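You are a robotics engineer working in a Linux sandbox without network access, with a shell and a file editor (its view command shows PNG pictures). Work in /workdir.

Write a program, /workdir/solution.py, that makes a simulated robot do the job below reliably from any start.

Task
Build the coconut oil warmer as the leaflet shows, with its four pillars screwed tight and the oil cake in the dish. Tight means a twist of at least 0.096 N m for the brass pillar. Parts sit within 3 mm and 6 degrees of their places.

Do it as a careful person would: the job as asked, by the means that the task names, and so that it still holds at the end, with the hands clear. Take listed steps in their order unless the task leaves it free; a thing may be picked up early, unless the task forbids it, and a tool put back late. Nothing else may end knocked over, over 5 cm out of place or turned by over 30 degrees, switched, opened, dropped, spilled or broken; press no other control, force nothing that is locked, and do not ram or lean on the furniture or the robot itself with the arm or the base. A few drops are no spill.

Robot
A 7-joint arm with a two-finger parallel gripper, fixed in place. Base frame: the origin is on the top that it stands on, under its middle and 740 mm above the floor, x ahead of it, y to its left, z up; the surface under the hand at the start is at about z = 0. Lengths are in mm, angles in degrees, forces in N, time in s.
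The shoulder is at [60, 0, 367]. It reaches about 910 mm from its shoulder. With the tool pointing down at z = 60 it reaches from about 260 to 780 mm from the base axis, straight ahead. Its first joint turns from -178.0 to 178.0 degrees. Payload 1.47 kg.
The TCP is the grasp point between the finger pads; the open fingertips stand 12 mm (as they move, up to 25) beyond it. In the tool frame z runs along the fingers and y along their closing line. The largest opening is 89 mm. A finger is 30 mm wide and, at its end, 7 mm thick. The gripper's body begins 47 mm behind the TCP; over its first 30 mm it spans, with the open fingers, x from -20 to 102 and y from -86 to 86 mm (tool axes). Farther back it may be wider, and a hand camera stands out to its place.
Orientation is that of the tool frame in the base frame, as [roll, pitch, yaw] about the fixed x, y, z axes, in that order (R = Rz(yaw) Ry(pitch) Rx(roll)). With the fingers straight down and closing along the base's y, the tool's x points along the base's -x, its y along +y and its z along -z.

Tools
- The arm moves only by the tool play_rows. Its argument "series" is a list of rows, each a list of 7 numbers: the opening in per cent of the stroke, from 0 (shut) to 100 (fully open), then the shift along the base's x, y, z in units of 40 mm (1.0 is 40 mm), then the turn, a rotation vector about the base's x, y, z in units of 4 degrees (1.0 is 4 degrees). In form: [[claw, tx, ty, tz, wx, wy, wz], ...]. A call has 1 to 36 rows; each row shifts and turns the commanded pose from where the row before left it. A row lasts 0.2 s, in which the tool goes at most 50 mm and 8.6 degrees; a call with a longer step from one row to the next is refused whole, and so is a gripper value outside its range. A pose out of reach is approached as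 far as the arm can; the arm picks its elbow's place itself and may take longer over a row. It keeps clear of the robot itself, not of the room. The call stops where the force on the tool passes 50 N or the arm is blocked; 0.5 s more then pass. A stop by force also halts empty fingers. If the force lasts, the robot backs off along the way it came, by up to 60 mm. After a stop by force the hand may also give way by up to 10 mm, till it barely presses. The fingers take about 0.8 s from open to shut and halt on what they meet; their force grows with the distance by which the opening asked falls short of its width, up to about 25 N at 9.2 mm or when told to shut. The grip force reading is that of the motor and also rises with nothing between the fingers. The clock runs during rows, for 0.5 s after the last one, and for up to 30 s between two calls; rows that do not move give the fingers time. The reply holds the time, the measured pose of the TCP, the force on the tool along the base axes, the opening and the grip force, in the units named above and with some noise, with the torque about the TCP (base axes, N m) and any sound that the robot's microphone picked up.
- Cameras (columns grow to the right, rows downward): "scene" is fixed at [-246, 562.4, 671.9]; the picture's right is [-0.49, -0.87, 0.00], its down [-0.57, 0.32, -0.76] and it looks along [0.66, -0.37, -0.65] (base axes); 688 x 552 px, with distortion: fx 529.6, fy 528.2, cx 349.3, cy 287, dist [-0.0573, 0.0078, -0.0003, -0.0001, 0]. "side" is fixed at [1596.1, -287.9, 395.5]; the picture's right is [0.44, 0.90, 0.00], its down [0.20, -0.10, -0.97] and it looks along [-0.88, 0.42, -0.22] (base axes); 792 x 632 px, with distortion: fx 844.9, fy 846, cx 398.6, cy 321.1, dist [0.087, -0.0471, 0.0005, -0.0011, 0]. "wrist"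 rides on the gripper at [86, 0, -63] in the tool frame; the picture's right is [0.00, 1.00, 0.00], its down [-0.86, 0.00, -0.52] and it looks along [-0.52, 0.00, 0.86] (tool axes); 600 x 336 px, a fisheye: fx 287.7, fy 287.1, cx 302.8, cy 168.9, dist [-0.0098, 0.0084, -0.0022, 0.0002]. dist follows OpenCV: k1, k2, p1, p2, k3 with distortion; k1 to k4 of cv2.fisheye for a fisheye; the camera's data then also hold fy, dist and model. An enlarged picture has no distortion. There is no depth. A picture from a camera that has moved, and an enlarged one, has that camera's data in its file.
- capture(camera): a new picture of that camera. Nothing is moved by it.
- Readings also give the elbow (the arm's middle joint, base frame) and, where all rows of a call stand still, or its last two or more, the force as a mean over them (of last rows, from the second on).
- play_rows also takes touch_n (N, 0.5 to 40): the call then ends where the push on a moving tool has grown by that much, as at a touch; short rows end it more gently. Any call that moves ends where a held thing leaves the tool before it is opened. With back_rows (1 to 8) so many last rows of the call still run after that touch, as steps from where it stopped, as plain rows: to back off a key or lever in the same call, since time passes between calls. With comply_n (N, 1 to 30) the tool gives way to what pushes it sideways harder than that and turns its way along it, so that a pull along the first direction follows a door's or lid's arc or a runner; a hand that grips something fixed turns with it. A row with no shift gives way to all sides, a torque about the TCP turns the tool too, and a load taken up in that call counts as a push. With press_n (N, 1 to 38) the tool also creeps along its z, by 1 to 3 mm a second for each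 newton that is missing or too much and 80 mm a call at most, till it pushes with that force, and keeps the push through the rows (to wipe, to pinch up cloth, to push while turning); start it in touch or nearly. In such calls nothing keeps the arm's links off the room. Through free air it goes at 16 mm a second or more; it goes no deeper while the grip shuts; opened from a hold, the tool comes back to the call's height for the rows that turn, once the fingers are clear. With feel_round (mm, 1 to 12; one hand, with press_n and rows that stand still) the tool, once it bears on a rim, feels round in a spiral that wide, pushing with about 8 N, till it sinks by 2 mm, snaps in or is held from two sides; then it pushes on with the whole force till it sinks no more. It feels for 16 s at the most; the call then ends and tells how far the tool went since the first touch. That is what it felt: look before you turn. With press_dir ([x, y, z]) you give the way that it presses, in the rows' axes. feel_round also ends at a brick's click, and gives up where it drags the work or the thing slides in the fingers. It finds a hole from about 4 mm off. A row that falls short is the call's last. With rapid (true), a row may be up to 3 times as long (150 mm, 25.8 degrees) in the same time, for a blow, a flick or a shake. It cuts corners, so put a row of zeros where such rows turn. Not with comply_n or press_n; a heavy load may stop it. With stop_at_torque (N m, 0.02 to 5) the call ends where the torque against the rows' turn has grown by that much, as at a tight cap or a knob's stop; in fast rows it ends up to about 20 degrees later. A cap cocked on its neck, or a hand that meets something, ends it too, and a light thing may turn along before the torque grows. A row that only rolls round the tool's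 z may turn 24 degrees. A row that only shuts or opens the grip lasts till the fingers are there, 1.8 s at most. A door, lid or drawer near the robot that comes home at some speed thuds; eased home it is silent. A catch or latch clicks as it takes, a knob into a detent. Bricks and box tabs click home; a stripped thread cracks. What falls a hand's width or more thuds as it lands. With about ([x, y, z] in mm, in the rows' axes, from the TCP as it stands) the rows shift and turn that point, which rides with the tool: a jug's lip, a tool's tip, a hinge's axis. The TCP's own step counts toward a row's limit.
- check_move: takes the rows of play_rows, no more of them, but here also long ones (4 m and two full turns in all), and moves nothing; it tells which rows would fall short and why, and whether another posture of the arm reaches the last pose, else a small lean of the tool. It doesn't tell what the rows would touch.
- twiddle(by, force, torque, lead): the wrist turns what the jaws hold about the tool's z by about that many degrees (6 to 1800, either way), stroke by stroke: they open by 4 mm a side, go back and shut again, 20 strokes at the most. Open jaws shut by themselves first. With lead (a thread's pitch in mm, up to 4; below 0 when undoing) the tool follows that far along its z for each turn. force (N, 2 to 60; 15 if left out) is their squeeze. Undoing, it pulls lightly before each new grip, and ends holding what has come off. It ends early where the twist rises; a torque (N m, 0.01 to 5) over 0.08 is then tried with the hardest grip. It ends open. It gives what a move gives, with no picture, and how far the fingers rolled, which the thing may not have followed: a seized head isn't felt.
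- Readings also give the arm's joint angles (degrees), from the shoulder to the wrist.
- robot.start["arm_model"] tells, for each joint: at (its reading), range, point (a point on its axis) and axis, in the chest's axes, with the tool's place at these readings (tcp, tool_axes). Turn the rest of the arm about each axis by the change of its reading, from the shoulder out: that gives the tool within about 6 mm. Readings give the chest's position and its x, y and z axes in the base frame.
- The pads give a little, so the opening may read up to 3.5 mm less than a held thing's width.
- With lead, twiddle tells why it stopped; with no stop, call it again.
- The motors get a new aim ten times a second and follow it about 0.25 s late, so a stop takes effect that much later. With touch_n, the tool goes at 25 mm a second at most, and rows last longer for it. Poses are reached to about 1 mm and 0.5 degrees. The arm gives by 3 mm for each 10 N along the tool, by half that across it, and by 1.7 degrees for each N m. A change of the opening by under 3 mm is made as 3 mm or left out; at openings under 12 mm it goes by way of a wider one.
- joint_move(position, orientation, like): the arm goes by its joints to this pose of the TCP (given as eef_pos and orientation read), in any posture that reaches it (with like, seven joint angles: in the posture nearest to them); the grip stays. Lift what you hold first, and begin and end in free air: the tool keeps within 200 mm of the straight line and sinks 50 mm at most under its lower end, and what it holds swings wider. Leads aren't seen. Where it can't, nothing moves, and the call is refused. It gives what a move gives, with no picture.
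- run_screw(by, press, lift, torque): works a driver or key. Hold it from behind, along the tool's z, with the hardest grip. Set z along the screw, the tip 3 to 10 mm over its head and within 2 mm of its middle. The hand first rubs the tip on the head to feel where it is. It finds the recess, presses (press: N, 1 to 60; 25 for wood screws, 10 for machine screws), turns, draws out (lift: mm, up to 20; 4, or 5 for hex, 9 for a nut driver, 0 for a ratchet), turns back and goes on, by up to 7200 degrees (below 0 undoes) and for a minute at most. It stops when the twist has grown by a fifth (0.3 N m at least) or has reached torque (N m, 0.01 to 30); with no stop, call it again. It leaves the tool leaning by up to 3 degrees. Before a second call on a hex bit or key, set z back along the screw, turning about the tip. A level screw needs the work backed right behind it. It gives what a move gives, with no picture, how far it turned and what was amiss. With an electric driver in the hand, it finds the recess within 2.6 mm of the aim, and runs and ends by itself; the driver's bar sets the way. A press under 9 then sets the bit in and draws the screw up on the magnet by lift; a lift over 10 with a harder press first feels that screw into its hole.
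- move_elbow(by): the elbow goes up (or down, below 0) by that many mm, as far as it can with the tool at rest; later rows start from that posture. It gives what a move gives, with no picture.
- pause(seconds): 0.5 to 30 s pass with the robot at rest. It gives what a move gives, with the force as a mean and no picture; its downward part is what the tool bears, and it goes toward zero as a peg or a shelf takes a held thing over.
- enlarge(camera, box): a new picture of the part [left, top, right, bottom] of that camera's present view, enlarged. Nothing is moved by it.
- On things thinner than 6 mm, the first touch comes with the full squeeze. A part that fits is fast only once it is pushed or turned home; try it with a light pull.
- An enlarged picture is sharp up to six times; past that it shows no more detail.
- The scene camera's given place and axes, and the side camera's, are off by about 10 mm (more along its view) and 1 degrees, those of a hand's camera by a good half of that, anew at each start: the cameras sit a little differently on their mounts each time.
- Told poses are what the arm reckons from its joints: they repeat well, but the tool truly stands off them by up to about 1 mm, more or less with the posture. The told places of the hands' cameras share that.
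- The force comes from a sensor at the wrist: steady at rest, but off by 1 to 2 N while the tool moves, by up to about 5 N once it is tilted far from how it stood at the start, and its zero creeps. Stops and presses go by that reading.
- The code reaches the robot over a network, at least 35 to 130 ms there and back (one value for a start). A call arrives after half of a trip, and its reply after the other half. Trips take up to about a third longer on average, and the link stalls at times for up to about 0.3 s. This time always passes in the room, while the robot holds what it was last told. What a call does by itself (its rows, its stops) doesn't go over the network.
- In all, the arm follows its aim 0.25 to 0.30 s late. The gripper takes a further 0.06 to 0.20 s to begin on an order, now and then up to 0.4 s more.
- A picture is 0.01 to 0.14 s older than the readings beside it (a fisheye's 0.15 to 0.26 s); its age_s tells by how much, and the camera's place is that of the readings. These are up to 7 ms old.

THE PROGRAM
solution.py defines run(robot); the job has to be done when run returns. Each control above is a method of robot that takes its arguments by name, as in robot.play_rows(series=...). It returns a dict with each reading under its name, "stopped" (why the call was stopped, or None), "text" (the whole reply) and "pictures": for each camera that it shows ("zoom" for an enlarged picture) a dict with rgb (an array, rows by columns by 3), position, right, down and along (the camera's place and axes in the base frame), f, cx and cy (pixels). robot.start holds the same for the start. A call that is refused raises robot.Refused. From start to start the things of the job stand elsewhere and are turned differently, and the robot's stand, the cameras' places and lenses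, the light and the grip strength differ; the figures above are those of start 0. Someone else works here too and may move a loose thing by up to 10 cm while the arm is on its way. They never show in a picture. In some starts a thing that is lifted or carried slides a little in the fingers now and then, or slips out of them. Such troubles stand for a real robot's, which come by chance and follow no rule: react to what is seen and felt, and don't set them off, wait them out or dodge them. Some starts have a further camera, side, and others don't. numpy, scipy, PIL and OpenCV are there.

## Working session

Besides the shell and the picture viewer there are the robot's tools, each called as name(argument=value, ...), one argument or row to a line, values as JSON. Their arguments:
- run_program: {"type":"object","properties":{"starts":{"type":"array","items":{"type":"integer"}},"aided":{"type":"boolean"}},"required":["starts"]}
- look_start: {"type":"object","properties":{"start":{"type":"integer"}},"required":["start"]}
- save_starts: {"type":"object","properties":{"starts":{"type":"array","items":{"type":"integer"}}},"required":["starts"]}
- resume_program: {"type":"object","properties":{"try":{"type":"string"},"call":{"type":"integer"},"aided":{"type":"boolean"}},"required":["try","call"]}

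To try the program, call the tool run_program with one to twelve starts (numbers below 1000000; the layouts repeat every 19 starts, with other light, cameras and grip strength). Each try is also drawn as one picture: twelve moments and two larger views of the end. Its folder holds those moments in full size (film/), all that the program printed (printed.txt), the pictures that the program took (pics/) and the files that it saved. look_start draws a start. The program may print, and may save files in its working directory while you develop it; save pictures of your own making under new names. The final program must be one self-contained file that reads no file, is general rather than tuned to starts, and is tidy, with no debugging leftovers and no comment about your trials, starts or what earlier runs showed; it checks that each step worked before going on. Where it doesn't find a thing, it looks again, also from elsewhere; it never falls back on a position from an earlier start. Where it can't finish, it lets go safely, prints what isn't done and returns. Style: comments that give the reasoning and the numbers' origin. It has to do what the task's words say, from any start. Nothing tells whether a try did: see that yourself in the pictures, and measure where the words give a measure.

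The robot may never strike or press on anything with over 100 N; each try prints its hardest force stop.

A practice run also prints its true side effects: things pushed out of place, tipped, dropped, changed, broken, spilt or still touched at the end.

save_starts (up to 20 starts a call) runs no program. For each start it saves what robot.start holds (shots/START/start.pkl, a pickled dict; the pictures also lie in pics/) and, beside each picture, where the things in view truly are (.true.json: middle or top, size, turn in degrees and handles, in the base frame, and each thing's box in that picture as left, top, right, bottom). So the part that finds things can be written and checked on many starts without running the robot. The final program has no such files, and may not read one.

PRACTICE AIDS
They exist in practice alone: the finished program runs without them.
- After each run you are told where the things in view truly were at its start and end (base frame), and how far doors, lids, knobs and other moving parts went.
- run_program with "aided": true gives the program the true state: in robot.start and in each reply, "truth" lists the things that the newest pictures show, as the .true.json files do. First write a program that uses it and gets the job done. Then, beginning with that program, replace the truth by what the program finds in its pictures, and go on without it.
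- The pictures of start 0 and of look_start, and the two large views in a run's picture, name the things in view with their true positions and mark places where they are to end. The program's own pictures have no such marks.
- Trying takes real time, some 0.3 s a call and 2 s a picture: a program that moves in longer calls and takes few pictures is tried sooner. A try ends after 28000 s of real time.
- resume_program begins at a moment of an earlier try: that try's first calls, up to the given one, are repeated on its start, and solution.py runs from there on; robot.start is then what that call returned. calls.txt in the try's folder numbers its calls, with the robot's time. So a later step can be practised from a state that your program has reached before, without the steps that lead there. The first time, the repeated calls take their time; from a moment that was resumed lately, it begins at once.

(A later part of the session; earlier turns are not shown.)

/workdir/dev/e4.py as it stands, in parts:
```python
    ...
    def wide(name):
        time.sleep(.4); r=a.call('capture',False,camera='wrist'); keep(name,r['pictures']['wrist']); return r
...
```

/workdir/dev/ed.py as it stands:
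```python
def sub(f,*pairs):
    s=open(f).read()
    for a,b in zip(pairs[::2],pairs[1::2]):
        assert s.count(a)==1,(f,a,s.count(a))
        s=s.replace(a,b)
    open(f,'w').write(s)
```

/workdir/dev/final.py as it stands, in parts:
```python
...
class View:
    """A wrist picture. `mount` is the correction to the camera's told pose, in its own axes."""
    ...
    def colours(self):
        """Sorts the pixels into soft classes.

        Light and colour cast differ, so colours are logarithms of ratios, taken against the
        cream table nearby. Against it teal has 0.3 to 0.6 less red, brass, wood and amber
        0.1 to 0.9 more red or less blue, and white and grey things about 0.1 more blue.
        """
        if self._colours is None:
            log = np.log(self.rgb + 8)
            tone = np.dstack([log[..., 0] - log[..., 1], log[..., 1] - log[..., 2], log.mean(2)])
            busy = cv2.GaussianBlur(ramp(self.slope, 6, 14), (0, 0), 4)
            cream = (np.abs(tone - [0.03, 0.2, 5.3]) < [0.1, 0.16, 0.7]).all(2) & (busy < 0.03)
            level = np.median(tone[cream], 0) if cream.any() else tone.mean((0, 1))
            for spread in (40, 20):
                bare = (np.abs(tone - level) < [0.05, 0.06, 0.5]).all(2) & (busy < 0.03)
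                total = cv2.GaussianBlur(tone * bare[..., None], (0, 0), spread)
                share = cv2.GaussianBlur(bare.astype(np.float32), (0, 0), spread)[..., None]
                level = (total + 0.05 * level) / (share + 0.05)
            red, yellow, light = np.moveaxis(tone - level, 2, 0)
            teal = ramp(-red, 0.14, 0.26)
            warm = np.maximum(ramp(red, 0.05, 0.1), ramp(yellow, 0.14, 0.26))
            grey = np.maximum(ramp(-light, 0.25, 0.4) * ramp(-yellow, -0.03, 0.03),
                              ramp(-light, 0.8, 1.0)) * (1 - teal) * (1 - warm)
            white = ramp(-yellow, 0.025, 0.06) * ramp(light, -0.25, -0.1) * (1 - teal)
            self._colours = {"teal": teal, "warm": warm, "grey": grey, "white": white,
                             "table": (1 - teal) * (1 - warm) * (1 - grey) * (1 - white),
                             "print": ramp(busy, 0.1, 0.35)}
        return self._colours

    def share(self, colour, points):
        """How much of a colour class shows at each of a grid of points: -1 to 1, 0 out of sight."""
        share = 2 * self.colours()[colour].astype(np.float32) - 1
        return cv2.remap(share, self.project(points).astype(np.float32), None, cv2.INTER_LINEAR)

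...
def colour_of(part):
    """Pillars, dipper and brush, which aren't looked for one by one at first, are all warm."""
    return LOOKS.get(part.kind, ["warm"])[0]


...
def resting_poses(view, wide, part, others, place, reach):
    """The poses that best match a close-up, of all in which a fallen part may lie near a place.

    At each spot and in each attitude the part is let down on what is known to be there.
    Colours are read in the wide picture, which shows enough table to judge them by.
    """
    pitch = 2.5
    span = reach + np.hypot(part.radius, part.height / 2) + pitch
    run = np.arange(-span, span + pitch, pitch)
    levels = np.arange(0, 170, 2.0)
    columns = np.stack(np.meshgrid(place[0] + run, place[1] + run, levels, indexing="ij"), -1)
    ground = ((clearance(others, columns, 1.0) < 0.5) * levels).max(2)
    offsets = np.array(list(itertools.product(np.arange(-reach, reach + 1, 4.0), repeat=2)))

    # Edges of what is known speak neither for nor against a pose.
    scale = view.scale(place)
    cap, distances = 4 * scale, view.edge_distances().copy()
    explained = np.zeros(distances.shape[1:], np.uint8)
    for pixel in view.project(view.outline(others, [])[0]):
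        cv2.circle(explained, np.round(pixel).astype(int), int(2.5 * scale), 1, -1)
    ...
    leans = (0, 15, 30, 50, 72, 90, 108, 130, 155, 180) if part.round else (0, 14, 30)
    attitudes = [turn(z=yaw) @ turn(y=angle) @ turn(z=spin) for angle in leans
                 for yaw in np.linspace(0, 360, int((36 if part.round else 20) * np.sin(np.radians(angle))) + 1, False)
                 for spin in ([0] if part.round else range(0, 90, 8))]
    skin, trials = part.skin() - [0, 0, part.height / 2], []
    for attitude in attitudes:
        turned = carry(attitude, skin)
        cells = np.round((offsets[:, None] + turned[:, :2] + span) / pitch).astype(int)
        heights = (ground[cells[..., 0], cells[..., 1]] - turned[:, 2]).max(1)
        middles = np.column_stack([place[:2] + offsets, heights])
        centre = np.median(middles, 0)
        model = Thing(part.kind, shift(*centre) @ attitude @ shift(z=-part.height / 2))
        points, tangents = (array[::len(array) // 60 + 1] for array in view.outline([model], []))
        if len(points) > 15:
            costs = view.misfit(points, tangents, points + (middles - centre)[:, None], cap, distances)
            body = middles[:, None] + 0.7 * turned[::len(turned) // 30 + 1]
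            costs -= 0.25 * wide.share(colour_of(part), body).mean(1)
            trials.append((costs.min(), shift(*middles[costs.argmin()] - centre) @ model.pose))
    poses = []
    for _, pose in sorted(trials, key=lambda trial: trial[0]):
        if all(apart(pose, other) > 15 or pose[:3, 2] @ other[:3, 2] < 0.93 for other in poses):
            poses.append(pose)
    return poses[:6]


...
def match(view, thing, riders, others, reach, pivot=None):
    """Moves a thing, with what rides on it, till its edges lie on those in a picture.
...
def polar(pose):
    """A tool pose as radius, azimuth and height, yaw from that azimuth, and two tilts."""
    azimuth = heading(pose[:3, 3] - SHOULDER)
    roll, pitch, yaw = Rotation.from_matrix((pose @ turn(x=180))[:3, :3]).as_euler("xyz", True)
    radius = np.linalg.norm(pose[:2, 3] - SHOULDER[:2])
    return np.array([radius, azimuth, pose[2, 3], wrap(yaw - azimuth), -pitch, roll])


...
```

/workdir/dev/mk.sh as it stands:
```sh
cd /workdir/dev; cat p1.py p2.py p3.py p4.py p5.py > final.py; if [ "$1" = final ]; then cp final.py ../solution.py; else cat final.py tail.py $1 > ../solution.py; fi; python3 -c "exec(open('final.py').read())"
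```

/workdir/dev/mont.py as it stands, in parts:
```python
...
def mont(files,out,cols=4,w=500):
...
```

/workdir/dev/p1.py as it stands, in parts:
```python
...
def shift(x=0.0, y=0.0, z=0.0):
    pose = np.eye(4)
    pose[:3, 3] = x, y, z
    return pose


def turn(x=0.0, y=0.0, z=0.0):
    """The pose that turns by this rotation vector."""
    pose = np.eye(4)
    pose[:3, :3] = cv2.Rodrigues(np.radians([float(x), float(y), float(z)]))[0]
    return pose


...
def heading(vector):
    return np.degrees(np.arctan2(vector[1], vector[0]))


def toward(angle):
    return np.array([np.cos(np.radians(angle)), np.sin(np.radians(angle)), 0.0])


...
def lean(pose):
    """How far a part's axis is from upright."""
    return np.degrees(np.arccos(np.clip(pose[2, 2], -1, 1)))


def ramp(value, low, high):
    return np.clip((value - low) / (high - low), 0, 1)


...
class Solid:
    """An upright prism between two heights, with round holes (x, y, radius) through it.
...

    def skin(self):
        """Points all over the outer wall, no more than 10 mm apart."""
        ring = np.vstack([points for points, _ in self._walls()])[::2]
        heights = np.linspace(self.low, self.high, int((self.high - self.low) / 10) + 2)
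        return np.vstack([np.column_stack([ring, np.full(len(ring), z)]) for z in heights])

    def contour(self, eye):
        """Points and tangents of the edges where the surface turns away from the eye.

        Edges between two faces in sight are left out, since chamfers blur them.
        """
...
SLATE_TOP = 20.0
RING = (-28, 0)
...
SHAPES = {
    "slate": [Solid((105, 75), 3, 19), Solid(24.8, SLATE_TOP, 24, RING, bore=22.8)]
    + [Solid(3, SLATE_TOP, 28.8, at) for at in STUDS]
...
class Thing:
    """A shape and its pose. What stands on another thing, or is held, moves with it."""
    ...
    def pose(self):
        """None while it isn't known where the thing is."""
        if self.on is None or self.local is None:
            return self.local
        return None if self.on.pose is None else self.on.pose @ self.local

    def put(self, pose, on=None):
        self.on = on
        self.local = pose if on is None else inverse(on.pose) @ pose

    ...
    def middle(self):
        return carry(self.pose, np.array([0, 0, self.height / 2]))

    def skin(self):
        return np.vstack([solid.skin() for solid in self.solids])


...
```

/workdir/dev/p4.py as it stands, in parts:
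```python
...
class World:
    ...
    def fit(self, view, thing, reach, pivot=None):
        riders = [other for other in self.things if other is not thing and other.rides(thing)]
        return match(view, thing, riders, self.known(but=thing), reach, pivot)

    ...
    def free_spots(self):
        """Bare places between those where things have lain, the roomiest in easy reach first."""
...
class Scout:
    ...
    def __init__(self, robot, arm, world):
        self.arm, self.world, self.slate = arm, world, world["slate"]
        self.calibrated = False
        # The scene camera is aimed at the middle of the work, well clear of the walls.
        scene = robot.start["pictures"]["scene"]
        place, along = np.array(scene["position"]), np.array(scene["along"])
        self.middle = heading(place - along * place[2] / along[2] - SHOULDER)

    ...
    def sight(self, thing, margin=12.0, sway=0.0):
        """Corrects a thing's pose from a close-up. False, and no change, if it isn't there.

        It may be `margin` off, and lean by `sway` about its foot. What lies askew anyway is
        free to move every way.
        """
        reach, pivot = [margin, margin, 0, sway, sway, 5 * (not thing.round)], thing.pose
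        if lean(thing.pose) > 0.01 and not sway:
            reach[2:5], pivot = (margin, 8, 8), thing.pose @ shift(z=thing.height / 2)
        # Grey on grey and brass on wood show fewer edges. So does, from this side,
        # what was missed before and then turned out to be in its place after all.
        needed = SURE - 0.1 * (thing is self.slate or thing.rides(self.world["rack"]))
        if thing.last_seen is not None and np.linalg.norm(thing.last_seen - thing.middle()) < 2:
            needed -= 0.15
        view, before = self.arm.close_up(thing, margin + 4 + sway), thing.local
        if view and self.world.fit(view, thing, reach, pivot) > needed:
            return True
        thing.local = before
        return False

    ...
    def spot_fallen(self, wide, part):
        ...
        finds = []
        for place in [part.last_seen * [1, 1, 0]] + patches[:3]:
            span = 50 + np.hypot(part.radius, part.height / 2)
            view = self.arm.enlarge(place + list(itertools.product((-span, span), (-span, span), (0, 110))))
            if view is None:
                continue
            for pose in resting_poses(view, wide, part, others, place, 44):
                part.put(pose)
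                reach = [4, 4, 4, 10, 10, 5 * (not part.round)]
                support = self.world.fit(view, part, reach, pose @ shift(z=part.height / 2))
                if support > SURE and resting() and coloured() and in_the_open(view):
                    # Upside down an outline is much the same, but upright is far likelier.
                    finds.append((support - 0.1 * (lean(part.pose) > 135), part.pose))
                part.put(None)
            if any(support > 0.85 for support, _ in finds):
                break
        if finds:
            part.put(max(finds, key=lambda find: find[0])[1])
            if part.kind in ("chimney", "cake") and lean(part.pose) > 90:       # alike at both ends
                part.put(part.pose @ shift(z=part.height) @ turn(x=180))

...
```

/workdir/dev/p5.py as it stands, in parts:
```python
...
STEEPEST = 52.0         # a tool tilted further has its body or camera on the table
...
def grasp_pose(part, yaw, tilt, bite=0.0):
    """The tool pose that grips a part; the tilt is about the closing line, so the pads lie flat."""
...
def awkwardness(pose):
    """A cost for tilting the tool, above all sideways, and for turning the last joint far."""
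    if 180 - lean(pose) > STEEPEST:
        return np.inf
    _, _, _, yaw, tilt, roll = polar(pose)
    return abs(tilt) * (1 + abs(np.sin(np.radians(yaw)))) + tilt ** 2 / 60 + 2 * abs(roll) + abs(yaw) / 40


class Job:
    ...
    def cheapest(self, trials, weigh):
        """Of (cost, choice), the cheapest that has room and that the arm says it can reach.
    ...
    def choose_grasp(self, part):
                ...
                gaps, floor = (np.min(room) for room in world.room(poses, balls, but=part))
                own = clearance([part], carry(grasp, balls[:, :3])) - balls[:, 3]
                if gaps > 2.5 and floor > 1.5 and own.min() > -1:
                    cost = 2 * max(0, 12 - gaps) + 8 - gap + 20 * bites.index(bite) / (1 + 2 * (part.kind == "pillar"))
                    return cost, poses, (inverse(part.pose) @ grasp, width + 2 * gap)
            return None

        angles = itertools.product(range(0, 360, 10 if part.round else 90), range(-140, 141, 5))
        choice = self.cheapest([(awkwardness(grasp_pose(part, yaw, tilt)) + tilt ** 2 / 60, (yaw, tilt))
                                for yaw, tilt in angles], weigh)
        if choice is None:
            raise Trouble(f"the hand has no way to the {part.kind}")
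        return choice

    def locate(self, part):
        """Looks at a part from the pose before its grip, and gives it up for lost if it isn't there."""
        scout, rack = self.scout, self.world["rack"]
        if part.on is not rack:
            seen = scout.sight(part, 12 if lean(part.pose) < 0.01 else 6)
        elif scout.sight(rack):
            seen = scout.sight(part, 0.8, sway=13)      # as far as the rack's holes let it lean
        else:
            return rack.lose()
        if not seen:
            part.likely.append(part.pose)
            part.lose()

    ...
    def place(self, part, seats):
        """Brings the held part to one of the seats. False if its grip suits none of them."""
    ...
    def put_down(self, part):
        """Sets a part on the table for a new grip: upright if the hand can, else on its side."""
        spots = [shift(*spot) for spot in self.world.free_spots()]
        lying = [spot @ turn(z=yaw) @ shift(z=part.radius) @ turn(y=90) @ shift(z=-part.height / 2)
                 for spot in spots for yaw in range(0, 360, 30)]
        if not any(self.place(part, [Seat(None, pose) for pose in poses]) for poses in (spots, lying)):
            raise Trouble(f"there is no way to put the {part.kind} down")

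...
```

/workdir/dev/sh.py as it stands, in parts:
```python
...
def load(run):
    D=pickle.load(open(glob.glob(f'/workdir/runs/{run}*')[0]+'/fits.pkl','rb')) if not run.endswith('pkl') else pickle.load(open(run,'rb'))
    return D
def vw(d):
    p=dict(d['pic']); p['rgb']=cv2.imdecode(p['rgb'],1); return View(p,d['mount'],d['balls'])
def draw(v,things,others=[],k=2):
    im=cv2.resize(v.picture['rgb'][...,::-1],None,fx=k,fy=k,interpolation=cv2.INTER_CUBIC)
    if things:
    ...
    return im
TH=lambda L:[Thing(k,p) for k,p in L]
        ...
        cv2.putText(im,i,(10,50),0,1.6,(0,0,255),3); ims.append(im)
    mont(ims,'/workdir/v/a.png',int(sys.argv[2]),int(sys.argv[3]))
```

run_program(
  starts=[3,12,23,27],
)

```text
start 3: the program ran to its end; ended at 779 s after 321 calls; force stops 0; side effects: none; picture: runs/020_start3/film.png
truly, at the start (base frame, mm): slate base middle [422.0, 105.0, 23.0], turned -173.0 degrees; candle cup middle [443.0, 367.0, 7.0], turned 109.0 degrees; tealight middle [221.0, 248.0, 9.0], turned -178.0 degrees; glass chimney middle [296.0, 322.0, 28.0], turned 160.0 degrees; top plate middle [210.0, 136.0, 16.0], turned -172.0 degrees; teal dish middle [688.0, 119.0, 21.0], turned 81.0 degrees; coconut oil cake middle [831.0, 177.0, 9.0], turned -130.0 degrees; teal lid middle [192.0, -4.0, 15.0], turned -151.0 degrees; round brush middle [595.0, 265.0, 69.0], turned -161.0 degrees; oil dipper middle [542.0, 247.0, 63.0], turned -161.0 degrees; brass pillar middle [630.0, 337.0, 50.0], turned -161.0 degrees; brass pillar middle [577.0, 318.0, 50.0], turned -161.0 degrees; brass pillar middle [524.0, 300.0, 50.0], turned -161.0 degrees; brass pillar middle [648.0, 284.0, 50.0], turned -161.0 degrees; plate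 rest middle [210.0, 136.0, 6.0], turned -172.0 degrees; leaflet middle [492.0, -167.0, 133.0], turned 168.0 degrees
truly, at the end (base frame, mm): slate base middle [421.0, 104.0, 23.0], turned -174.0 degrees; candle cup middle [443.0, 367.0, 7.0], turned 109.0 degrees; tealight middle [221.0, 248.0, 9.0], turned -178.0 degrees; glass chimney middle [296.0, 322.0, 28.0], turned 160.0 degrees; top plate middle [210.0, 136.0, 16.0], turned -172.0 degrees; teal dish middle [688.0, 119.0, 21.0], turned 81.0 degrees; coconut oil cake middle [831.0, 177.0, 9.0], turned -130.0 degrees; teal lid middle [192.0, -4.0, 15.0], turned -151.0 degrees; round brush middle [595.0, 265.0, 69.0], turned -161.0 degrees; oil dipper middle [542.0, 247.0, 63.0], turned -161.0 degrees; brass pillar middle [409.0, 56.0, 65.0], turned 171.0 degrees; brass pillar middle [398.0, 148.0, 65.0], turned 157.0 degrees; brass pillar middle [490.0, 158.0, 65.0], turned 126.0 degrees; brass pillar middle [500.0, 66.0, 65.0], turned 176.0 degrees; leaflet middle [492.0, -167.0, 133.0], turned 168.0 degrees; parts block middle [586.0, 292.0, 11.0], turned -161.0 degrees
DROP pillar way
98 try_travel the held thing left the tool
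DROP pillar check
136 advance pillar the held thing left the tool
sim 778.6 real 1054

start 12: the program ran to its end; ended at 802 s after 620 calls; force stops 0; side effects: none; picture: runs/020_start12/film.png
truly, at the start (base frame, mm): slate base middle [542.0, 63.0, 23.0], turned 87.0 degrees; candle cup middle [445.0, 383.0, 7.0], turned 173.0 degrees; tealight middle [149.0, 256.0, 9.0], turned 74.0 degrees; glass chimney middle [285.0, 323.0, 28.0], turned 156.0 degrees; top plate middle [305.0, 66.0, 16.0], turned 159.0 degrees; teal dish middle [868.0, 36.0, 21.0], turned 147.0 degrees; coconut oil cake middle [630.0, 360.0, 9.0], turned 145.0 degrees; teal lid middle [384.0, 233.0, 15.0], turned 171.0 degrees; round brush middle [752.0, 199.0, 69.0], turned -173.0 degrees; oil dipper middle [696.0, 192.0, 63.0], turned -173.0 degrees; brass pillar middle [800.0, 261.0, 50.0], turned -173.0 degrees; brass pillar middle [745.0, 254.0, 50.0], turned -173.0 degrees; brass pillar middle [689.0, 247.0, 50.0], turned -173.0 degrees; brass pillar middle [807.0, 205.0, 50.0], turned -173.0 degrees
truly, at the end (base frame, mm): slate base middle [542.0, 63.0, 23.0], turned 87.0 degrees; candle cup middle [445.0, 383.0, 7.0], turned 173.0 degrees; tealight middle [149.0, 256.0, 9.0], turned 74.0 degrees; glass chimney middle [285.0, 323.0, 28.0], turned 156.0 degrees; top plate middle [305.0, 66.0, 16.0], turned 159.0 degrees; teal dish middle [868.0, 36.0, 21.0], turned 147.0 degrees; coconut oil cake middle [630.0, 360.0, 9.0], turned 145.0 degrees; teal lid middle [384.0, 233.0, 15.0], turned 171.0 degrees; round brush middle [752.0, 199.0, 69.0], turned -173.0 degrees; oil dipper middle [696.0, 192.0, 63.0], turned -173.0 degrees; brass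 pillar middle [497.0, 84.0, 65.0], turned 142.0 degrees; brass pillar middle [517.0, 274.0, 9.0], turned 120.0 degrees; brass pillar middle [689.0, 247.0, 50.0], turned -173.0 degrees; brass pillar middle [807.0, 205.0, 50.0], turned -173.0 degrees; plate rest middle [305.0, 66.0, 6.0], turned 159.0 degrees; parts block middle [748.0, 226.0, 11.0], turned -173.0 degrees
DROP pillar check
90 advance pillar the held thing left the tool
DROP pillar way
245 try_travel the held thing left the tool
578 pick pillar  7: the held thing left the tool; the co
Stopped, because it keeps coming out wrong. Not done: pillar, pillar, pillar
sim 801.5 real 1083

start 23: the program ran to its end; ended at 433 s after 354 calls; force stops 0; side effects: none; picture: runs/020_start23/film.png
truly, at the start (base frame, mm): slate base middle [432.0, 81.0, 23.0], turned -80.0 degrees; candle cup middle [405.0, 306.0, 7.0], turned -114.0 degrees; tealight middle [659.0, 28.0, 9.0], turned 88.0 degrees; glass chimney middle [750.0, 264.0, 28.0], turned -159.0 degrees; top plate middle [568.0, 313.0, 16.0], turned 13.0 degrees; teal dish middle [214.0, 327.0, 21.0], turned -124.0 degrees; coconut oil cake middle [87.0, 342.0, 9.0], turned -113.0 degrees; teal lid middle [646.0, 184.0, 15.0], turned -94.0 degrees; round brush middle [242.0, 203.0, 69.0], turned -7.0 degrees; oil dipper middle [297.0, 196.0, 63.0], turned -7.0 degrees; brass pillar middle [179.0, 154.0, 50.0], turned -7.0 degrees; brass pillar middle [235.0, 147.0, 50.0], turned -7.0 degrees; brass pillar middle [290.0, 140.0, 50.0], turned -7.0 degrees; brass pillar middle [186.0, 209.0, 50.0], turned -7.0 degrees; parts block middle [238.0, 175.0, 11.0], turned -7.0 degrees; plate rest middle [568.0, 313.0, 6.0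], turned 13.0 degrees
truly, at the end (base frame, mm): slate base middle [432.0, 81.0, 23.0], turned -80.0 degrees; candle cup middle [403.0, 314.0, 7.0], turned -116.0 degrees; tealight middle [659.0, 28.0, 9.0], turned 88.0 degrees; glass chimney middle [750.0, 264.0, 28.0], turned -159.0 degrees; top plate middle [568.0, 313.0, 16.0], turned 13.0 degrees; teal dish middle [214.0, 327.0, 21.0], turned -124.0 degrees; coconut oil cake middle [87.0, 342.0, 9.0], turned -113.0 degrees; teal lid middle [646.0, 184.0, 15.0], turned -94.0 degrees; round brush middle [242.0, 203.0, 69.0], turned -7.0 degrees; oil dipper middle [297.0, 196.0, 63.0], turned -7.0 degrees; brass pillar middle [314.0, 325.0, 9.0], turned 150.0 degrees; brass pillar middle [235.0, 147.0, 50.0], turned -7.0 degrees; brass pillar middle [290.0, 140.0, 50.0], turned -7.0 degrees; brass pillar middle [186.0, 209.0, 50.0], turned -7.0 degrees; leaflet middle [486.0, 557.0, 133.0], turned -12.0 degrees; parts block middle [238.0, 175.0, 11.0], turned -7.0 degrees
DROP pillar way
112 try_travel the held thing left the tool
DROP pillar check
172 advance pillar the held thing left the tool
407 choose_grasp pillar the hand has no way to the pillar
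419 choose_grasp pillar the hand has no way to the pillar
424 choose_grasp pillar the hand has no way to the pillar
429 choose_grasp pillar the hand has no way to the pillar
433 choose_grasp pillar the hand has no way to the pillar
Stopped, because the hand has no way to the pillar. Not done: pillar, pillar, pillar, pillar
sim 433.0 real 697

start 27: the program ran to its end; ended at 762 s after 315 calls; force stops 0; side effects: none; picture: runs/020_start27/film.png
truly, at the start (base frame, mm): slate base middle [377.0, -340.0, 23.0], turned 137.0 degrees; candle cup middle [487.0, -256.0, 7.0], turned -126.0 degrees; tealight middle [242.0, 19.0, 9.0], turned 70.0 degrees; glass chimney middle [362.0, -67.0, 28.0], turned -145.0 degrees; top plate middle [147.0, -187.0, 16.0], turned 135.0 degrees; teal dish middle [346.0, -502.0, 21.0], turned 166.0 degrees; coconut oil cake middle [621.0, -422.0, 9.0], turned 133.0 degrees; teal lid middle [200.0, -405.0, 15.0], turned -16.0 degrees; round brush middle [512.0, -516.0, 69.0], turned 122.0 degrees; oil dipper middle [482.0, -469.0, 63.0], turned 122.0 degrees; brass pillar middle [589.0, -533.0, 50.0], turned 122.0 degrees; brass pillar middle [559.0, -486.0, 50.0], turned 122.0 degrees; brass pillar middle [529.0, -439.0, 50.0], turned 122.0 degrees; brass pillar middle [542.0, -563.0, 50.0], turned 122.0 degrees; leaflet middle [42.0, -528.0, 133.0], turned 129.0 degrees; plate rest middle [147.0, -187.0, 6.0], turned 135.0 degrees
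truly, at the end (base frame, mm): slate base middle [376.0, -340.0, 23.0], turned 137.0 degrees; candle cup middle [487.0, -256.0, 7.0], turned -126.0 degrees; tealight middle [242.0, 19.0, 9.0], turned 70.0 degrees; glass chimney middle [362.0, -67.0, 28.0], turned -145.0 degrees; top plate middle [147.0, -187.0, 16.0], turned 135.0 degrees; teal dish middle [346.0, -502.0, 21.0], turned 166.0 degrees; coconut oil cake middle [621.0, -422.0, 9.0], turned 133.0 degrees; teal lid middle [200.0, -405.0, 15.0], turned -16.0 degrees; round brush middle [512.0, -516.0, 69.0], turned 122.0 degrees; oil dipper middle [482.0, -469.0, 63.0], turned 122.0 degrees; brass pillar middle [332.0, -361.0, 65.0], turned 10.0 degrees; brass pillar middle [395.0, -295.0, 65.0], turned 93.0 degrees; brass pillar middle [462.0, -358.0, 65.0], turned 61.0 degrees; brass pillar middle [398.0, -425.0, 65.0], turned 117.0 degrees; parts block middle [536.0, -501.0, 11.0], turned 122.0 degrees
DROP pillar way
89 try_travel the held thing left the tool
DROP pillar check
462 advance pillar the held thing left the tool
sim 761.7 real 1065
```

```bash
cd /workdir/runs; for s in 3 27; do echo == $s; grep -A16 "DROP" 020_start$s/log.txt | cut -c1-170 | grep -v "fit slate\|fit rack" | head -40; done
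```

```text
== 3
  93.3 DROP pillar way [446.71 104.96  91.89]
  98.2 #72 try_travel TROUBLE the held thing left the tool
 102.7 #74 recover [401.  15. 241.   1.  -0.   0.] w0.0 g20.1 e2 (4s)
 106.3    #79 fit pillar 0.24 d [17.49 14.63  1.98] rot [  3.75 -10.97  -0.  ] at [617.3 317.2   6.9]
 106.3    #80 fit pillar 0.11 d [-1.69  6.55  0.  ] rot [0. 0. 0.] at [411.   50.6  24. ]
 106.3    #81 fit pillar 0.79 d [-1.54 -0.74 -6.93] rot [ 0.25 -1.1   0.  ] at [445.2 104.   10.7]
 106.3    #81 fit pillar 0.72 d [-0.48 -0.02  8.  ] rot [ 0.25  0.19 -0.  ] at [447.3 104.8  99. ]
 106.3    #81 fit pillar 0.65 d [13.83 -9.37 -7.11] rot [-6.59 -9.42  0.  ] at [433.3 101.2  13. ]
 106.3    #82 fit pillar 0.73 d [-3.63 -1.07 -1.95] rot [-1.51  4.53  0.  ] at [439.4 102.3  15.6]
 106.3    #82 fit pillar 0.75 d [-0.2   1.45  8.  ] rot [0.24 0.2  0.  ] at [447.2 104.8  99. ]
 106.3    #82 fit pillar 0.74 d [18.67 -0.31 -3.31] rot [  0.57 -13.87   0.  ] at [446.3 104.2  13.3]
 106.3 #82 spot_fallen pillar FOUND [442.93 103.42  59.99] lean 5 (11s)
 106.3 #83 choose_grasp pillar [397.  15.  84.   5.   0.   0.] open 34 theta 5 (2s)
 115.6    #87 fit pillar 0.88 d [6.92 2.15 4.68] rot [ 1.53 -4.68  0.  ] at [446.7 104.5  19.7]
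 128.2    #95 fit pillar HELD 0.90 d [ 0.24 -0.45  0.06] rot [0.26 0.15 0.  ] at [445.8 104.3  64.5]
 128.2 #95 pick pillar [397.  15. 133.   5.   5.  -0.] w18.0 g25.6 e-3 (24s)
 128.2 #96 choose_seating pillar [351.   9.  92.  -3.   5.  -0.] fall 0  (0s)
 131.9 DROP pillar check [408.22  57.06 103.95]
 136.5 #102 advance TROUBLE the held thing left the tool
 141.0 #104 recover [344.   9. 252.  -3.   5.  -0.] w0.0 g20.0 e3 (5s)
 144.8    #109 fit pillar 0.29 d [  1.04 -14.2    7.87] rot [-9.07  6.67 -0.  ] at [447.7  90.3  27.6]
 144.8    #110 fit pillar 0.88 d [0.54 0.37 0.  ] rot [0. 0. 0.] at [408.   56.5  24. ]
 144.8 #110 spot_fallen pillar FOUND [408.03  56.5   68.5 ] lean 0 (4s)
 147.9    #115 fit pillar 0.87 d [0.13 0.12 0.  ] rot [ 0.   -0.06 -0.  ] at [408.   56.5  24. ]
 158.9    #124 twiddle {'by': 1800, 'force': 15, 'torque': 0.16, 'lead': 1} eef_pos: [409.3, 56.8, 101.9] | wrist_force: [0.1, 0.1, 0.1] | width: 28.1 | fingers rolled: 1
 220.8    #125 twiddle {'by': 1800, 'force': 15, 'torque': 0.16, 'lead': 1} eef_pos: [409.2, 56.5, 100.5] | wrist_force: [0.1, 0.0, -0.1] | width: 28.1 | fingers rolled: 
 260.4 #128 screw_down pillar [ 353.    9.  180. -128.   -0.   -0.] w28.1 g0.0 e-26 (150s)
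 260.4    #130 fit pillar 0.94 d [-0.04 -0.07  0.  ] rot [-0.07 -0.03  0.  ] at [408.6  56.8  20. ]
 260.4 #130 advance pillar DONE off [0.03 0.08 0.  ] (3s)
 260.4 #131 choose_grasp pillar [606.  32.  74.  38.  -0.  -0.] open 34 theta 0 (1s)
== 27
  84.4 DROP pillar way [ 522.58 -464.29  138.85]
  88.9 #67 try_travel TROUBLE the held thing left the tool
  93.4 #69 recover [644. -45. 288.  17.   9.   0.] w0.0 g22.2 e-36 (5s)
  96.9    #74 fit pillar 0.39 d [6.53 3.05 6.56] rot [-0.36  7.06  0.  ] at [ 583.1 -528.    11.6]
  96.9    #75 fit pillar 0.12 d [-1.78  4.85  0.  ] rot [0. 0. 0.] at [ 330.2 -365.2   24. ]
  96.9    #76 fit pillar 0.84 d [  5.11 -10.3   -7.64] rot [-6.88 -2.57  0.  ] at [ 527.4 -474.7   14. ]
  96.9    #76 fit pillar 0.79 d [13.48  4.85 -7.41] rot [ 3.33 -8.77 -0.  ] at [ 533.4 -464.1   13.3]
  96.9    #76 fit pillar 0.62 d [18.92 -1.07 -6.25] rot [ -0.06 -16.13  -0.  ] at [ 522.7 -464.5   13. ]
  96.9 #76 spot_fallen pillar not found (6s)
 104.9    #81 fit pillar 0.10 d [ 24.25 -13.09  -5.41] rot [ -5.3 -16.   -0. ] at [ 587.2 -504.4   -0.2]
 104.9    #82 fit pillar 0.10 d [ 5.33 -2.    0.  ] rot [0. 0. 0.] at [ 329.7 -355.4   24. ]
 104.9    #83 fit pillar 0.75 d [-2.83  0.17  1.39] rot [-0.25  6.21  0.  ] at [ 524.4 -462.   103.7]
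 104.9    #83 fit pillar 0.83 d [16.7  -0.45 -1.29] rot [  0.35 -11.27  -0.  ] at [ 520.  -472.5   18.4]
 104.9    #83 fit pillar 0.92 d [ 2.38 -7.06  8.  ] rot [-0.08  0.28  0.  ] at [ 523.9 -463.5  103. ]
 104.9    #83 fit pillar 0.60 d [ 8.87 -1.35  1.31] rot [-3.93 -7.33  0.  ] at [ 533.9 -436.9   91.9]
 104.9    #83 fit pillar 0.83 d [-1.16 -5.08 -1.24] rot [-2.31  1.16  0.  ] at [ 521.1 -469.5   20.4]
 104.9 #84 spot_fallen pillar FOUND [ 521.16 -469.84   62.78] lean 4 (13s)
--
 457.4 DROP pillar check [ 461.48 -357.71  103.68]
 461.9 #213 advance TROUBLE the held thing left the tool
 466.3 #215 recover [537. -42. 253.  -2.   0.   0.] w0.0 g22.0 e36 (4s)
 469.8    #220 fit pillar 0.34 d [13.6   6.09  1.15] rot [ 4.05 -3.34  0.  ] at [ 517.6 -429.7    6.1]
 469.8    #221 fit pillar 0.71 d [ 0.23 -0.42  0.  ] rot [0. 0. 0.] at [ 462.3 -356.6   24. ]
 469.8 #221 spot_fallen pillar FOUND [ 462.29 -356.65   68.5 ] lean 0 (3s)
 472.6    #226 fit pillar 0.74 d [0.2  0.03 0.  ] rot [-0.07 -0.13  0.  ] at [ 462.2 -356.5   24. ]
 483.0    #235 twiddle {'by': 1800, 'force': 15, 'torque': 0.16, 'lead': 1} eef_pos: [461.9, -358.2, 103.5] | wrist_force: [0.1, 0.0, -0.6] | width: 28.2 | fingers rolled
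 544.9    #236 twiddle {'by': 1800, 'force': 15, 'torque': 0.16, 'lead': 1} eef_pos: [461.8, -358.0, 102.9] | wrist_force: [-0.1, -0.2, 0.0] | width: 28.2 | fingers rolle
 584.2 #239 screw_down pillar [ 537.  -42.  182. -123.   -0.    0.] w28.2 g0.1 e88 (139s)
 584.2    #241 fit pillar 0.95 d [-0.18 -0.39  0.  ] rot [ 0.06 -0.11 -0.  ] at [ 462.4 -357.    20. ]
 584.2 #241 advance pillar DONE off [0.39 0.16 0.  ] (3s)
 584.2 #242 choose_grasp pillar [742. -49.  75.   2.  10.  -0.] open 34 theta 10 (1s)
```

```bash
cd /workdir/runs; for s in 12 23; do echo == $s; awk '/DROP/{n++} n==2' 020_start$s/log.txt | cut -c1-190 | grep -v "fit slate\|fit rack" | head -42; done
```

```text
== 12
 240.6 DROP pillar way [671.22 226.37 126.65]
 244.9 #121 try_travel TROUBLE the held thing left the tool
 249.3 #123 recover [647.  20. 275.  37.   5.   0.] w0.0 g21.7 e1 (4s)
 253.1    #128 fit pillar 0.34 d [ 9.03 -1.82 12.26] rot [-4.88  3.83  0.  ] at [736.6 254.6  17.3]
 253.1    #129 fit pillar 0.07 d [-0.83  6.3   0.  ] rot [ 0.  0. -0.] at [584.   78.3  24. ]
 253.1    #130 fit pillar 0.64 d [7.12 1.63 3.35] rot [ 4.7  -5.59 -0.  ] at [599.6 215.8  71.8]
 253.1    #130 fit pillar 0.65 d [-3.78 -4.1   0.72] rot [-3.29  2.44 -0.  ] at [592.3 218.1  12.3]
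 253.1    #131 fit pillar 0.63 d [ 0.11 -3.05 -2.56] rot [-1.18 10.21  0.  ] at [668.2 225.9  13.8]
 253.1    #131 fit pillar 0.61 d [-1.53 -0.02 -6.86] rot [-5.07 -8.37  0.  ] at [662.3 222.8  64.9]
 253.1 #131 spot_fallen pillar FOUND [635.1  220.68  24.17] lean 74 (11s)
 253.1 #132 choose_grasp pillar [615.  21.  41. -18.  -4.  -1.] open 34 theta 70 (2s)
 262.2    #136 fit pillar 0.63 d [  8.93  -0.48 -10.55] rot [-1.13 -1.34  0.  ] at [584.6 217.    0.8]
 262.2 #136 pick pillar [621.  21. 121. -18.  -4.  -1.] w33.7 g0.0 e6 (8s)
 266.4    #141 fit pillar 0.34 d [8.14 3.69 6.57] rot [0.98 4.98 0.  ] at [738.2 249.3  11.6]
 266.4    #142 fit pillar 0.06 d [-3.96  6.89  0.  ] rot [ 0.  0. -0.] at [583.2  75.2  24. ]
 266.4    #143 fit pillar 0.78 d [ 4.94 -0.34 -2.84] rot [-2.87  8.09 -0.  ] at [590.9 217.6   6.7]
 266.4 #143 spot_fallen pillar FOUND [634.8  222.36  12.46] lean 83 (5s)
 266.4 #144 choose_grasp pillar [614.  21.  30. -15.  -8.  -2.] open 34 theta 75 (1s)
 271.4    #148 fit pillar 0.89 d [ 1.25 -0.44 -5.65] rot [-0.16  5.74  0.  ] at [585.6 216.6   4.8]
 271.4 #148 pick pillar [625.  21. 110. -15.  -8.  -2.] w34.3 g0.1 e6 (6s)
 271.4 #149 choose_grasp pillar [609.  21.  29. -16. -13.  -2.] open 34 theta 75 (1s)
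 274.7    #153 fit pillar 0.79 d [-0.28  0.25 -0.11] rot [ 0.03  0.22 -0.  ] at [585.4 216.8   5.1]
 288.2    #164 fit pillar HELD 0.77 d [ 3.75 -0.26 -5.12] rot [ 0.73 -2.09  0.  ] at [589.7 217.2  54.4]
 288.2    #164 fit pillar HELD 0.78 d [ 3.76 -0.26 -5.12] rot [ 0.73 -2.08  0.  ] at [589.7 217.2  54.4]
 288.2 #164 pick pillar [609.  21.  74. -16. -13.  -2.] w18.0 g28.0 e4 (24s)
 288.2 #164 choose_seating pillar NONE (0s)
 288.2 #164 choose_seating pillar NONE (0s)
 288.2 #165 choose_seating pillar [527.  31.  29.  -1. -13.  -1.] fall 0 RELAY (1s)
 293.6    #170 fit pillar HELD 0.77 d [ 0.09  0.03 -0.15] rot [-0.08 -0.11 -0.  ] at [479.3 251.6  89.6]
 293.6    #170 fit pillar HELD 0.77 d [ 0.08  0.03 -0.15] rot [-0.08 -0.12 -0.  ] at [479.3 251.6  89.6]
 299.2    #175 play_rows {'touch_n': 4} eef_pos: [511.5, 271.7, 28.8] | wrist_force: [-0.2, 0.3, -0.8] | width: 18.0 | stopped in row 5: TOUCH
 301.0 #175 lower pillar True off [ 0.47  0.67 -0.39] lean 90.1 F [-0.2, 0.3, -0.8] (10s)
 306.6 #180 choose_grasp pillar [535.  31.  31.  -1. -30.  -0.] open 34 theta 60 (0s)
 310.2    #184 fit pillar 0.89 d [-0.43 -2.24  0.49] rot [ 0.11 -0.32 -0.  ] at [481.1 250.8   9.4]
 321.3    #192 fit pillar HELD 0.82 d [ 1.25 -0.09 -0.12] rot [ 0.12  0.08 -0.  ] at [481.4 251.2  54.7]
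 321.3 #192 pick pillar [534.  31.  77.  -1. -30.   0.] w17.7 g28.2 e-5 (19s)
 321.3 #192 choose_seating pillar NONE (0s)
 321.3 #192 choose_seating pillar NONE (0s)
 321.3 #193 choose_seating pillar [534.  31.  31.  -1. -30.   0.] fall 0 RELAY (0s)
 324.6    #197 fit pillar HELD 0.80 d [-0.12 -0.01  0.02] rot [ 0.03 -0.1  -0.  ] at [480.  251.8  89.1]
 331.0    #203 play_rows {'touch_n': 4} eef_pos: [517.4, 274.5, 31.7] | wrist_force: [-0.3, -0.1, -0.4] | width: 17.7 | stopped in row 5: TOUCH
 332.7 #203 lower pillar True off [0.59 0.11 0.18] lean 90.0 F [-0.3, -0.1, -0.4] (10s)
== 23
 167.5 DROP pillar check [287.69 277.48  88.55]
 172.0 #124 advance TROUBLE the held thing left the tool
 176.4 #126 recover [437.  52. 188.   8. -25.   1.] w0.0 g22.6 e14 (4s)
 180.5    #131 fit pillar 0.07 d [0.59 4.15 0.26] rot [11.04 -2.1  -0.  ] at [390.2 281.7   8.3]
 180.5    #132 fit pillar 0.10 d [2.06 4.17 0.  ] rot [0. 0. 0.] at [485.6  70.1  24. ]
 180.5    #134 fit pillar 0.63 d [-3.34 -3.83 -8.  ] rot [-0.76  0.02  0.  ] at [307.3 304.5  67. ]
 180.5 #136 spot_fallen pillar not found (24s)
 194.7    #141 fit pillar 0.00 d [0. 0. 0.] rot [ 0. -0.  0.] at [391.2 277.6   8.9]
 194.7    #142 fit pillar 0.06 d [ 0.4  -5.95  0.  ] rot [0. 0. 0.] at [475.3  70.   24. ]
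 194.7    #143 fit pillar 0.76 d [ 6.74 -5.13 -2.63] rot [-0.81 -1.13  0.  ] at [281.2 238.2   2.3]
 194.7    #143 fit pillar 0.68 d [ 6.74 -2.39  0.24] rot [ 1.03  1.62 -0.  ] at [275.2 247.8  26. ]
 194.7    #143 fit pillar 0.70 d [12.64  9.68  1.26] rot [  8.13 -10.12  -0.  ] at [311.9 310.4  -3.6]
 194.7    #143 fit pillar 0.71 d [21.08  8.96  7.09] rot [  8.41 -17.16   0.  ] at [308.1 314.9  10.3]
 194.7    #144 fit pillar 0.77 d [ 5.49 -2.24 -3.54] rot [-0.7  -0.84  0.  ] at [280.8 238.9   3.5]
 194.7    #144 fit pillar 0.64 d [ 5.14 -3.14  2.31] rot [1.64 3.69 0.  ] at [272.9 266.5  53.9]
 194.7    #144 fit pillar 0.75 d [12.8   7.02  8.17] rot [ 4.18 -6.19  0.  ] at [304.1 312.3  17.8]
 194.7    #144 fit pillar 0.62 d [5.73 6.53 1.05] rot [ 4.03 -4.13  0.  ] at [287.2 309.3  54.2]
 194.7 #146 spot_fallen pillar FOUND [292.08 273.41   9.75] lean 91 (25s)
 194.7 #147 choose_grasp pillar [359.  50.  27.  19.   1.   1.] open 34 theta 90 (3s)
 209.1    #151 fit pillar 0.80 d [6.29 0.17 4.68] rot [0.66 0.54 0.  ] at [306.5 310.6   4. ]
 209.1 #151 pick pillar [358.  49. 107.  19.   1.   1.] w34.0 g0.1 e11 (10s)
 209.1 #152 choose_grasp pillar [355.  49.  28.  19.   1.   1.] open 34 theta 90 (2s)
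 212.3    #156 fit pillar 0.77 d [ 0.59  0.15 -1.58] rot [-0.05 -2.23 -0.  ] at [307.2 312.    3.4]
 227.1    #167 fit pillar HELD 0.76 d [ 3.36  0.2  -4.97] rot [-3.    0.56 -0.  ] at [308.5 315.4  53.5]
 227.1    #167 fit pillar HELD 0.76 d [ 3.36  0.2  -4.98] rot [-3.    0.56 -0.  ] at [308.5 315.4  53.5]
 227.1 #167 pick pillar [357.  50.  74.  19.  -1.   1.] w17.7 g27.8 e17 (23s)
 227.1 #167 choose_seating pillar NONE (0s)
 227.1 #167 choose_seating pillar NONE (0s)
 227.1 #168 choose_seating pillar [400.  52.  29.   9.  -1.   3.] fall 0 RELAY (1s)
 230.6    #172 fit pillar HELD 0.71 d [ 0.04 -0.02 -0.29] rot [-3.    0.12  0.  ] at [330.8 354.6  89.1]
 230.6    #172 fit pillar HELD 0.72 d [ 0.01 -0.01 -0.17] rot [-3.    0.02  0.  ] at [330.8 354.5  89. ]
 230.6 #172 choose_seating pillar NONE (0s)
 230.6 #172 choose_seating pillar NONE (0s)
 230.6 #173 choose_seating pillar [400.  52.  29.   8.  -1.  -4.] fall 0 RELAY (1s)
 234.0    #177 fit pillar HELD 0.71 d [-0.01 -0.02  0.01] rot [-3.  -0.1 -0. ] at [332.  354.1  88.7]
 234.0    #177 fit pillar HELD 0.71 d [-0.01 -0.02  0.01] rot [-3.   -0.09 -0.  ] at [332.  354.1  88.7]
 234.0 #177 choose_seating pillar NONE (0s)
 234.0 #177 choose_seating pillar NONE (0s)
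 234.0 #178 choose_seating pillar [400.  52.  29.   8.  -1.  -1.] fall 0 RELAY (1s)
 237.3    #182 fit pillar HELD 0.73 d [ 0.02 -0.02 -0.07] rot [-3.    0.07  0.  ] at [331.8 354.7  89.1]
 237.3    #182 fit pillar HELD 0.73 d [ 0.03 -0.02 -0.11] rot [-3.    0.09  0.  ] at [331.8 354.7  89.2]
 237.3 #182 choose_seating pillar NONE (0s)
```

```bash
cd /workdir/dev; cat > e.py <<'E'
from ed import sub
sub('p1.py','''    "slate": [Solid((105, 75), 3, 19), Solid(24.8, SLATE_TOP, 24, RING, bore=22.8)]''',
'''    "slate": [Solid((105, 75), 3, 19), Solid((102, 72), 10, SLATE_TOP, sharp=False),
              Solid(24.8, SLATE_TOP, 24, RING, bore=22.8)]''',
'''def ramp(value''','''def level(pose):
    """Whether a part is taken to rest flat: on its foot, its side or its head."""
    return abs((lean(pose) + 45) % 90 - 45) < 0.01


def ramp(value''',
'''    def skin(self):
        return np.vstack([solid.skin() for solid in self.solids])
''','''    def skin(self):
        return np.vstack([solid.skin() for solid in self.solids])

    def freedom(self, margin):
        """The reach and pivot for a fit. One picture tells depth poorly, so what is level stays so."""
        if level(self.pose):
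            yaw = 8 if 45 < lean(self.pose) < 135 else 5 * (not self.round)
            return [margin, margin, 0, 0, 0, yaw], shift(*self.middle())
        return [6, 6, 6, 10, 10, 5 * (not self.round)], self.pose @ shift(z=self.height / 2)
''')
sub('p2.py','''            level = np.median(tone[cream], 0) if cream.any() else tone.mean((0, 1))''','''            table = np.median(tone[cream], 0) if cream.any() else tone.mean((0, 1))''',
'''np.abs(tone - level) < [0.05''','''np.abs(tone - table) < [0.05''',
'''                level = (total + 0.05 * level) / (share + 0.05)
            red, yellow, light = np.moveaxis(tone - level, 2, 0)''','''                table = (total + 0.05 * table) / (share + 0.05)
            red, yellow, light = np.moveaxis(tone - table, 2, 0)''',
'''    levels = np.arange(0, 170, 2.0)
''','''    levels = np.arange(170.0)
''','''< 0.5) * levels)''','''< 0.8) * levels)''',
'''        heights = (ground[cells[..., 0], cells[..., 1]] - turned[:, 2]).max(1)
        middles = np.column_stack([place[:2] + offsets, heights])
''','''        props = ground[cells[..., 0], cells[..., 1]] - turned[:, 2]
        middles = np.column_stack([place[:2] + offsets, props.max(1)])
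        # To stay as it is, it needs a prop on either side of its middle.
        ahead = turned @ toward(heading(attitude[:, 2])) > 0
        unrest = np.abs(props[:, ahead].max(1) - props[:, ~ahead].max(1))
''',
'''            costs -= 0.25 * wide.share(colour_of(part), body).mean(1)
''','''            costs += unrest / 50 - 0.25 * wide.share(colour_of(part), body).mean(1)
''')
sub('p4.py','''        It may be `margin` off, and lean by `sway` about its foot. What lies askew anyway is
        free to move every way.
        """
        reach, pivot = [margin, margin, 0, sway, sway, 5 * (not thing.round)], thing.pose
        if lean(thing.pose) > 0.01 and not sway:
            reach[2:5], pivot = (margin, 8, 8), thing.pose @ shift(z=thing.height / 2)
''','''        It may be `margin` off, and lean by `sway` about its foot.
        """
        reach, pivot = ([margin, margin, 0, sway, sway, 0], None) if sway else thing.freedom(margin)
''',
'''                reach = [4, 4, 4, 10, 10, 5 * (not part.round)]
                support = self.world.fit(view, part, reach, pose @ shift(z=part.height / 2))
''','''                support = self.world.fit(view, part, *part.freedom(12))
''',
'''                    # Upside down an outline is much the same, but upright is far likelier.
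                    finds.append((support - 0.1 * (lean(part.pose) > 135), part.pose))
''','''                    # A freer fit matches more easily, and upside down is the least likely.
                    finds.append((support - 0.08 * (not level(pose)) - 0.1 * (lean(pose) > 135), part.pose))
''')
sub('p5.py','''scout.sight(part, 12 if lean(part.pose) < 0.01 else 6)''','''scout.sight(part)''',
'''        choice = self.cheapest([(awkwardness(grasp_pose(part, yaw, tilt)) + tilt ** 2 / 60, (yaw, tilt))
                                for yaw, tilt in angles], weigh)
''','''        choice = self.cheapest([(awkwardness(grasp_pose(part, yaw, tilt)) + tilt ** 2 / 60
                                 + 200 * (abs(tilt) > STEEPEST - 5), (yaw, tilt))
                                for yaw, tilt in angles], weigh)
''',
'''        """Sets a part on the table for a new grip: upright if the hand can, else on its side."""
        spots = [shift(*spot) for spot in self.world.free_spots()]
        lying = [spot @ turn(z=yaw) @ shift(z=part.radius) @ turn(y=90) @ shift(z=-part.height / 2)
                 for spot in spots for yaw in range(0, 360, 30)]
''','''        """Sets a part on the table for a new grip: upright, or else with its top toward the arm."""
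        spots = [shift(*spot) for spot in self.world.free_spots()]
        on_side = shift(z=part.radius) @ turn(y=-90) @ shift(z=-part.height / 2)
        lying = [spot @ turn(z=polar(spot)[1] + yaw) @ on_side for spot in spots for yaw in (0, 30, -30)]
''')
E
python3 e.py; sh mk.sh; cat > t14.py <<'E'
from sh import *
import json,time,os
from PIL import Image
def wide_before(run,d):
    best=None
    for f in sorted(glob.glob(f'/workdir/runs/{run}/pics/*_wrist.json')):
        j=json.load(open(f))
        if np.linalg.norm(np.array(j['position'])-d['pic']['position'])<.6: best=f,j; 
        if best and abs(int(os.path.basename(f).split('_')[0])-d['id']*1.08)<15: break
    f,j=best; j['rgb']=np.array(Image.open(f[:-4]+'png').convert('RGB')); return View(j,d['mount'],d['balls'])
ims=[]
for a in sys.argv[1:]:
    run,i=a.replace(':','_start').split('#'); d={d['id']:d for d in load(run)}[int(i)]; v=vw(d); f=d['fits'][0]; others=TH([o for o in f['others'] if o[0]!='hand']); wide=wide_before(run,d)
    T=v.told@v.mount; place=T[:3,3]-T[:3,2]*(T[2,3]-50)/T[2,2]; place[2]=0
    part=Thing(f['kind']); t=time.time(); F=[]; print(a,place)
    for p in resting_poses(v,wide,part,others,place,44):
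        part.put(p); s=match(v,part,[],others,*part.freedom(12)); print('  ',p[:3,3].round(),round(lean(p)),'->',part.pose[:3,3].round(1),round(lean(part.pose)),round(heading(part.pose[:,2])),'%.2f'%s); F.append((s-.08*(not level(p)),part.pose))
    print(time.time()-t); part.put(max(F,key=lambda f:f[0])[1]); ims.append(draw(v,[part],others))
mont(ims,'/workdir/v/a.png',3,600)
E
python3 t14.py 020:12#130 020:12#143 020:23#134 020:23#143 020:27#76 020:3#81
```

```text
020:12#130 [635.15 213.43   0.  ]
   [665. 225.  33.] 108 -> [669.1 226.   22.1] 93 -174 0.64
   [667. 221.   9.] 90 -> [667.9 225.6   9. ] 90 -174 0.73
   [594. 214.   8.] 72 -> [591.7 217.2  15.2] 85 6 0.64
   [671. 237. 111.] 180 -> [683.4 242.7 111. ] 180 0 0.54
   [579. 217.   9.] 90 -> [590.3 217.3   9. ] 90 6 0.79
   [603. 217.  -0.] 0 -> [600.7 216.1  -0.4] 0 0 0.39
2.0293829441070557
020:12#143 [618.36 213.01   0.  ]
   [667. 225.   9.] 90 -> [668. 226.   9.] 90 -174 0.80
   [669. 225.  33.] 108 -> [667.3 225.3  17.3] 101 -174 0.73
   [593. 213.   8.] 72 -> [591.1 217.6   4.6] 83 6 0.86
   [578. 221.   9.] 90 -> [590.5 217.5   9. ] 90 6 0.86
   [602. 217.  89.] 180 -> [603.9 217.3  89. ] 180 0 0.38
   [598. 217.  -0.] 0 -> [602.  216.8  -0.4] 0 0 0.32
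2.0708701610565186
020:23#134 [348.24 348.85   0.  ]
   [308. 313.  89.] 180 -> [309.3 304.2  89. ] 180 0 0.42
   [308. 313.  -0.] 0 -> [307.2 312.5  -0.4] 0 0 0.35
   [317. 347.   9.] 90 -> [308.5 337.7   9. ] 90 -109 0.27
   [288. 264.   9.] 90 -> [277.9 249.3   9. ] 90 71 0.38
   [331. 341.   9.] 90 -> [317.9 334.2   9. ] 90 -117 0.28
   [315. 322.  82.] 155 -> [318.5 317.7  78.6] 168 -131 0.22
1.9870541095733643
020:23#143 [385.58 317.32   0.  ]
   [394. 337.  89.] 180 -> [396.9 334.4  89. ] 180 0 0.28
   [370. 267.  23.] 90 -> [371.3 266.4  23. ] 90 59 0.22
   [390. 337.  -0.] 0 -> [401.8 330.5  -0.4] 0 0 0.22
   [356. 280.  23.] 90 -> [362.2 272.5  23. ] 90 48 0.22
   [346. 302.   9.] 72 -> [339.2 303.   10.2] 81 22 0.18
   [363. 339.  65.] 130 -> [367.1 334.1  74.2] 144 -44 0.43
2.0300121307373047
020:27#76 [ 489.78 -440.61    0.  ]
   [ 522. -465.  111.] 180 -> [ 522.9 -464.   111. ] 180 0 0.51
   [ 522. -465.   22.] 0 -> [ 523.4 -464.9   21.6] 0 0 0.76
   [ 549. -484.   86.] 72 -> [ 549.7 -485.1   74.7] 73 120 0.31
   [ 504. -438.  129.] 155 -> [ 502.3 -433.1  115.9] 156 29 0.32
   [ 487. -446.  100.] 15 -> [ 473.9 -446.5   98.2] 5 -122 0.17
   [ 547. -456.   31.] 90 -> [ 545.  -458.6   31. ] 90 -148 0.27
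2.218144178390503
020:3#81 [498.61 121.51   0.  ]
   [455. 106. 109.] 180 -> [449.4 105.  109. ] 180 0 0.51
   [455. 106.  20.] 0 -> [446.6 104.5  19.6] 0 0 0.74
   [498. 117.  29.] 90 -> [501.8 117.8  29.4] 90 -166 0.26
   [507.  90.  33.] 90 -> [504.6  86.2  33. ] 90 171 0.21
   [487. 152.  31.] 90 -> [478.9 160.5  30.9] 90 -131 0.18
   [417.  95.  33.] 90 -> [420.9  94.5  33. ] 90 23 0.17
2.1302504539489746
```

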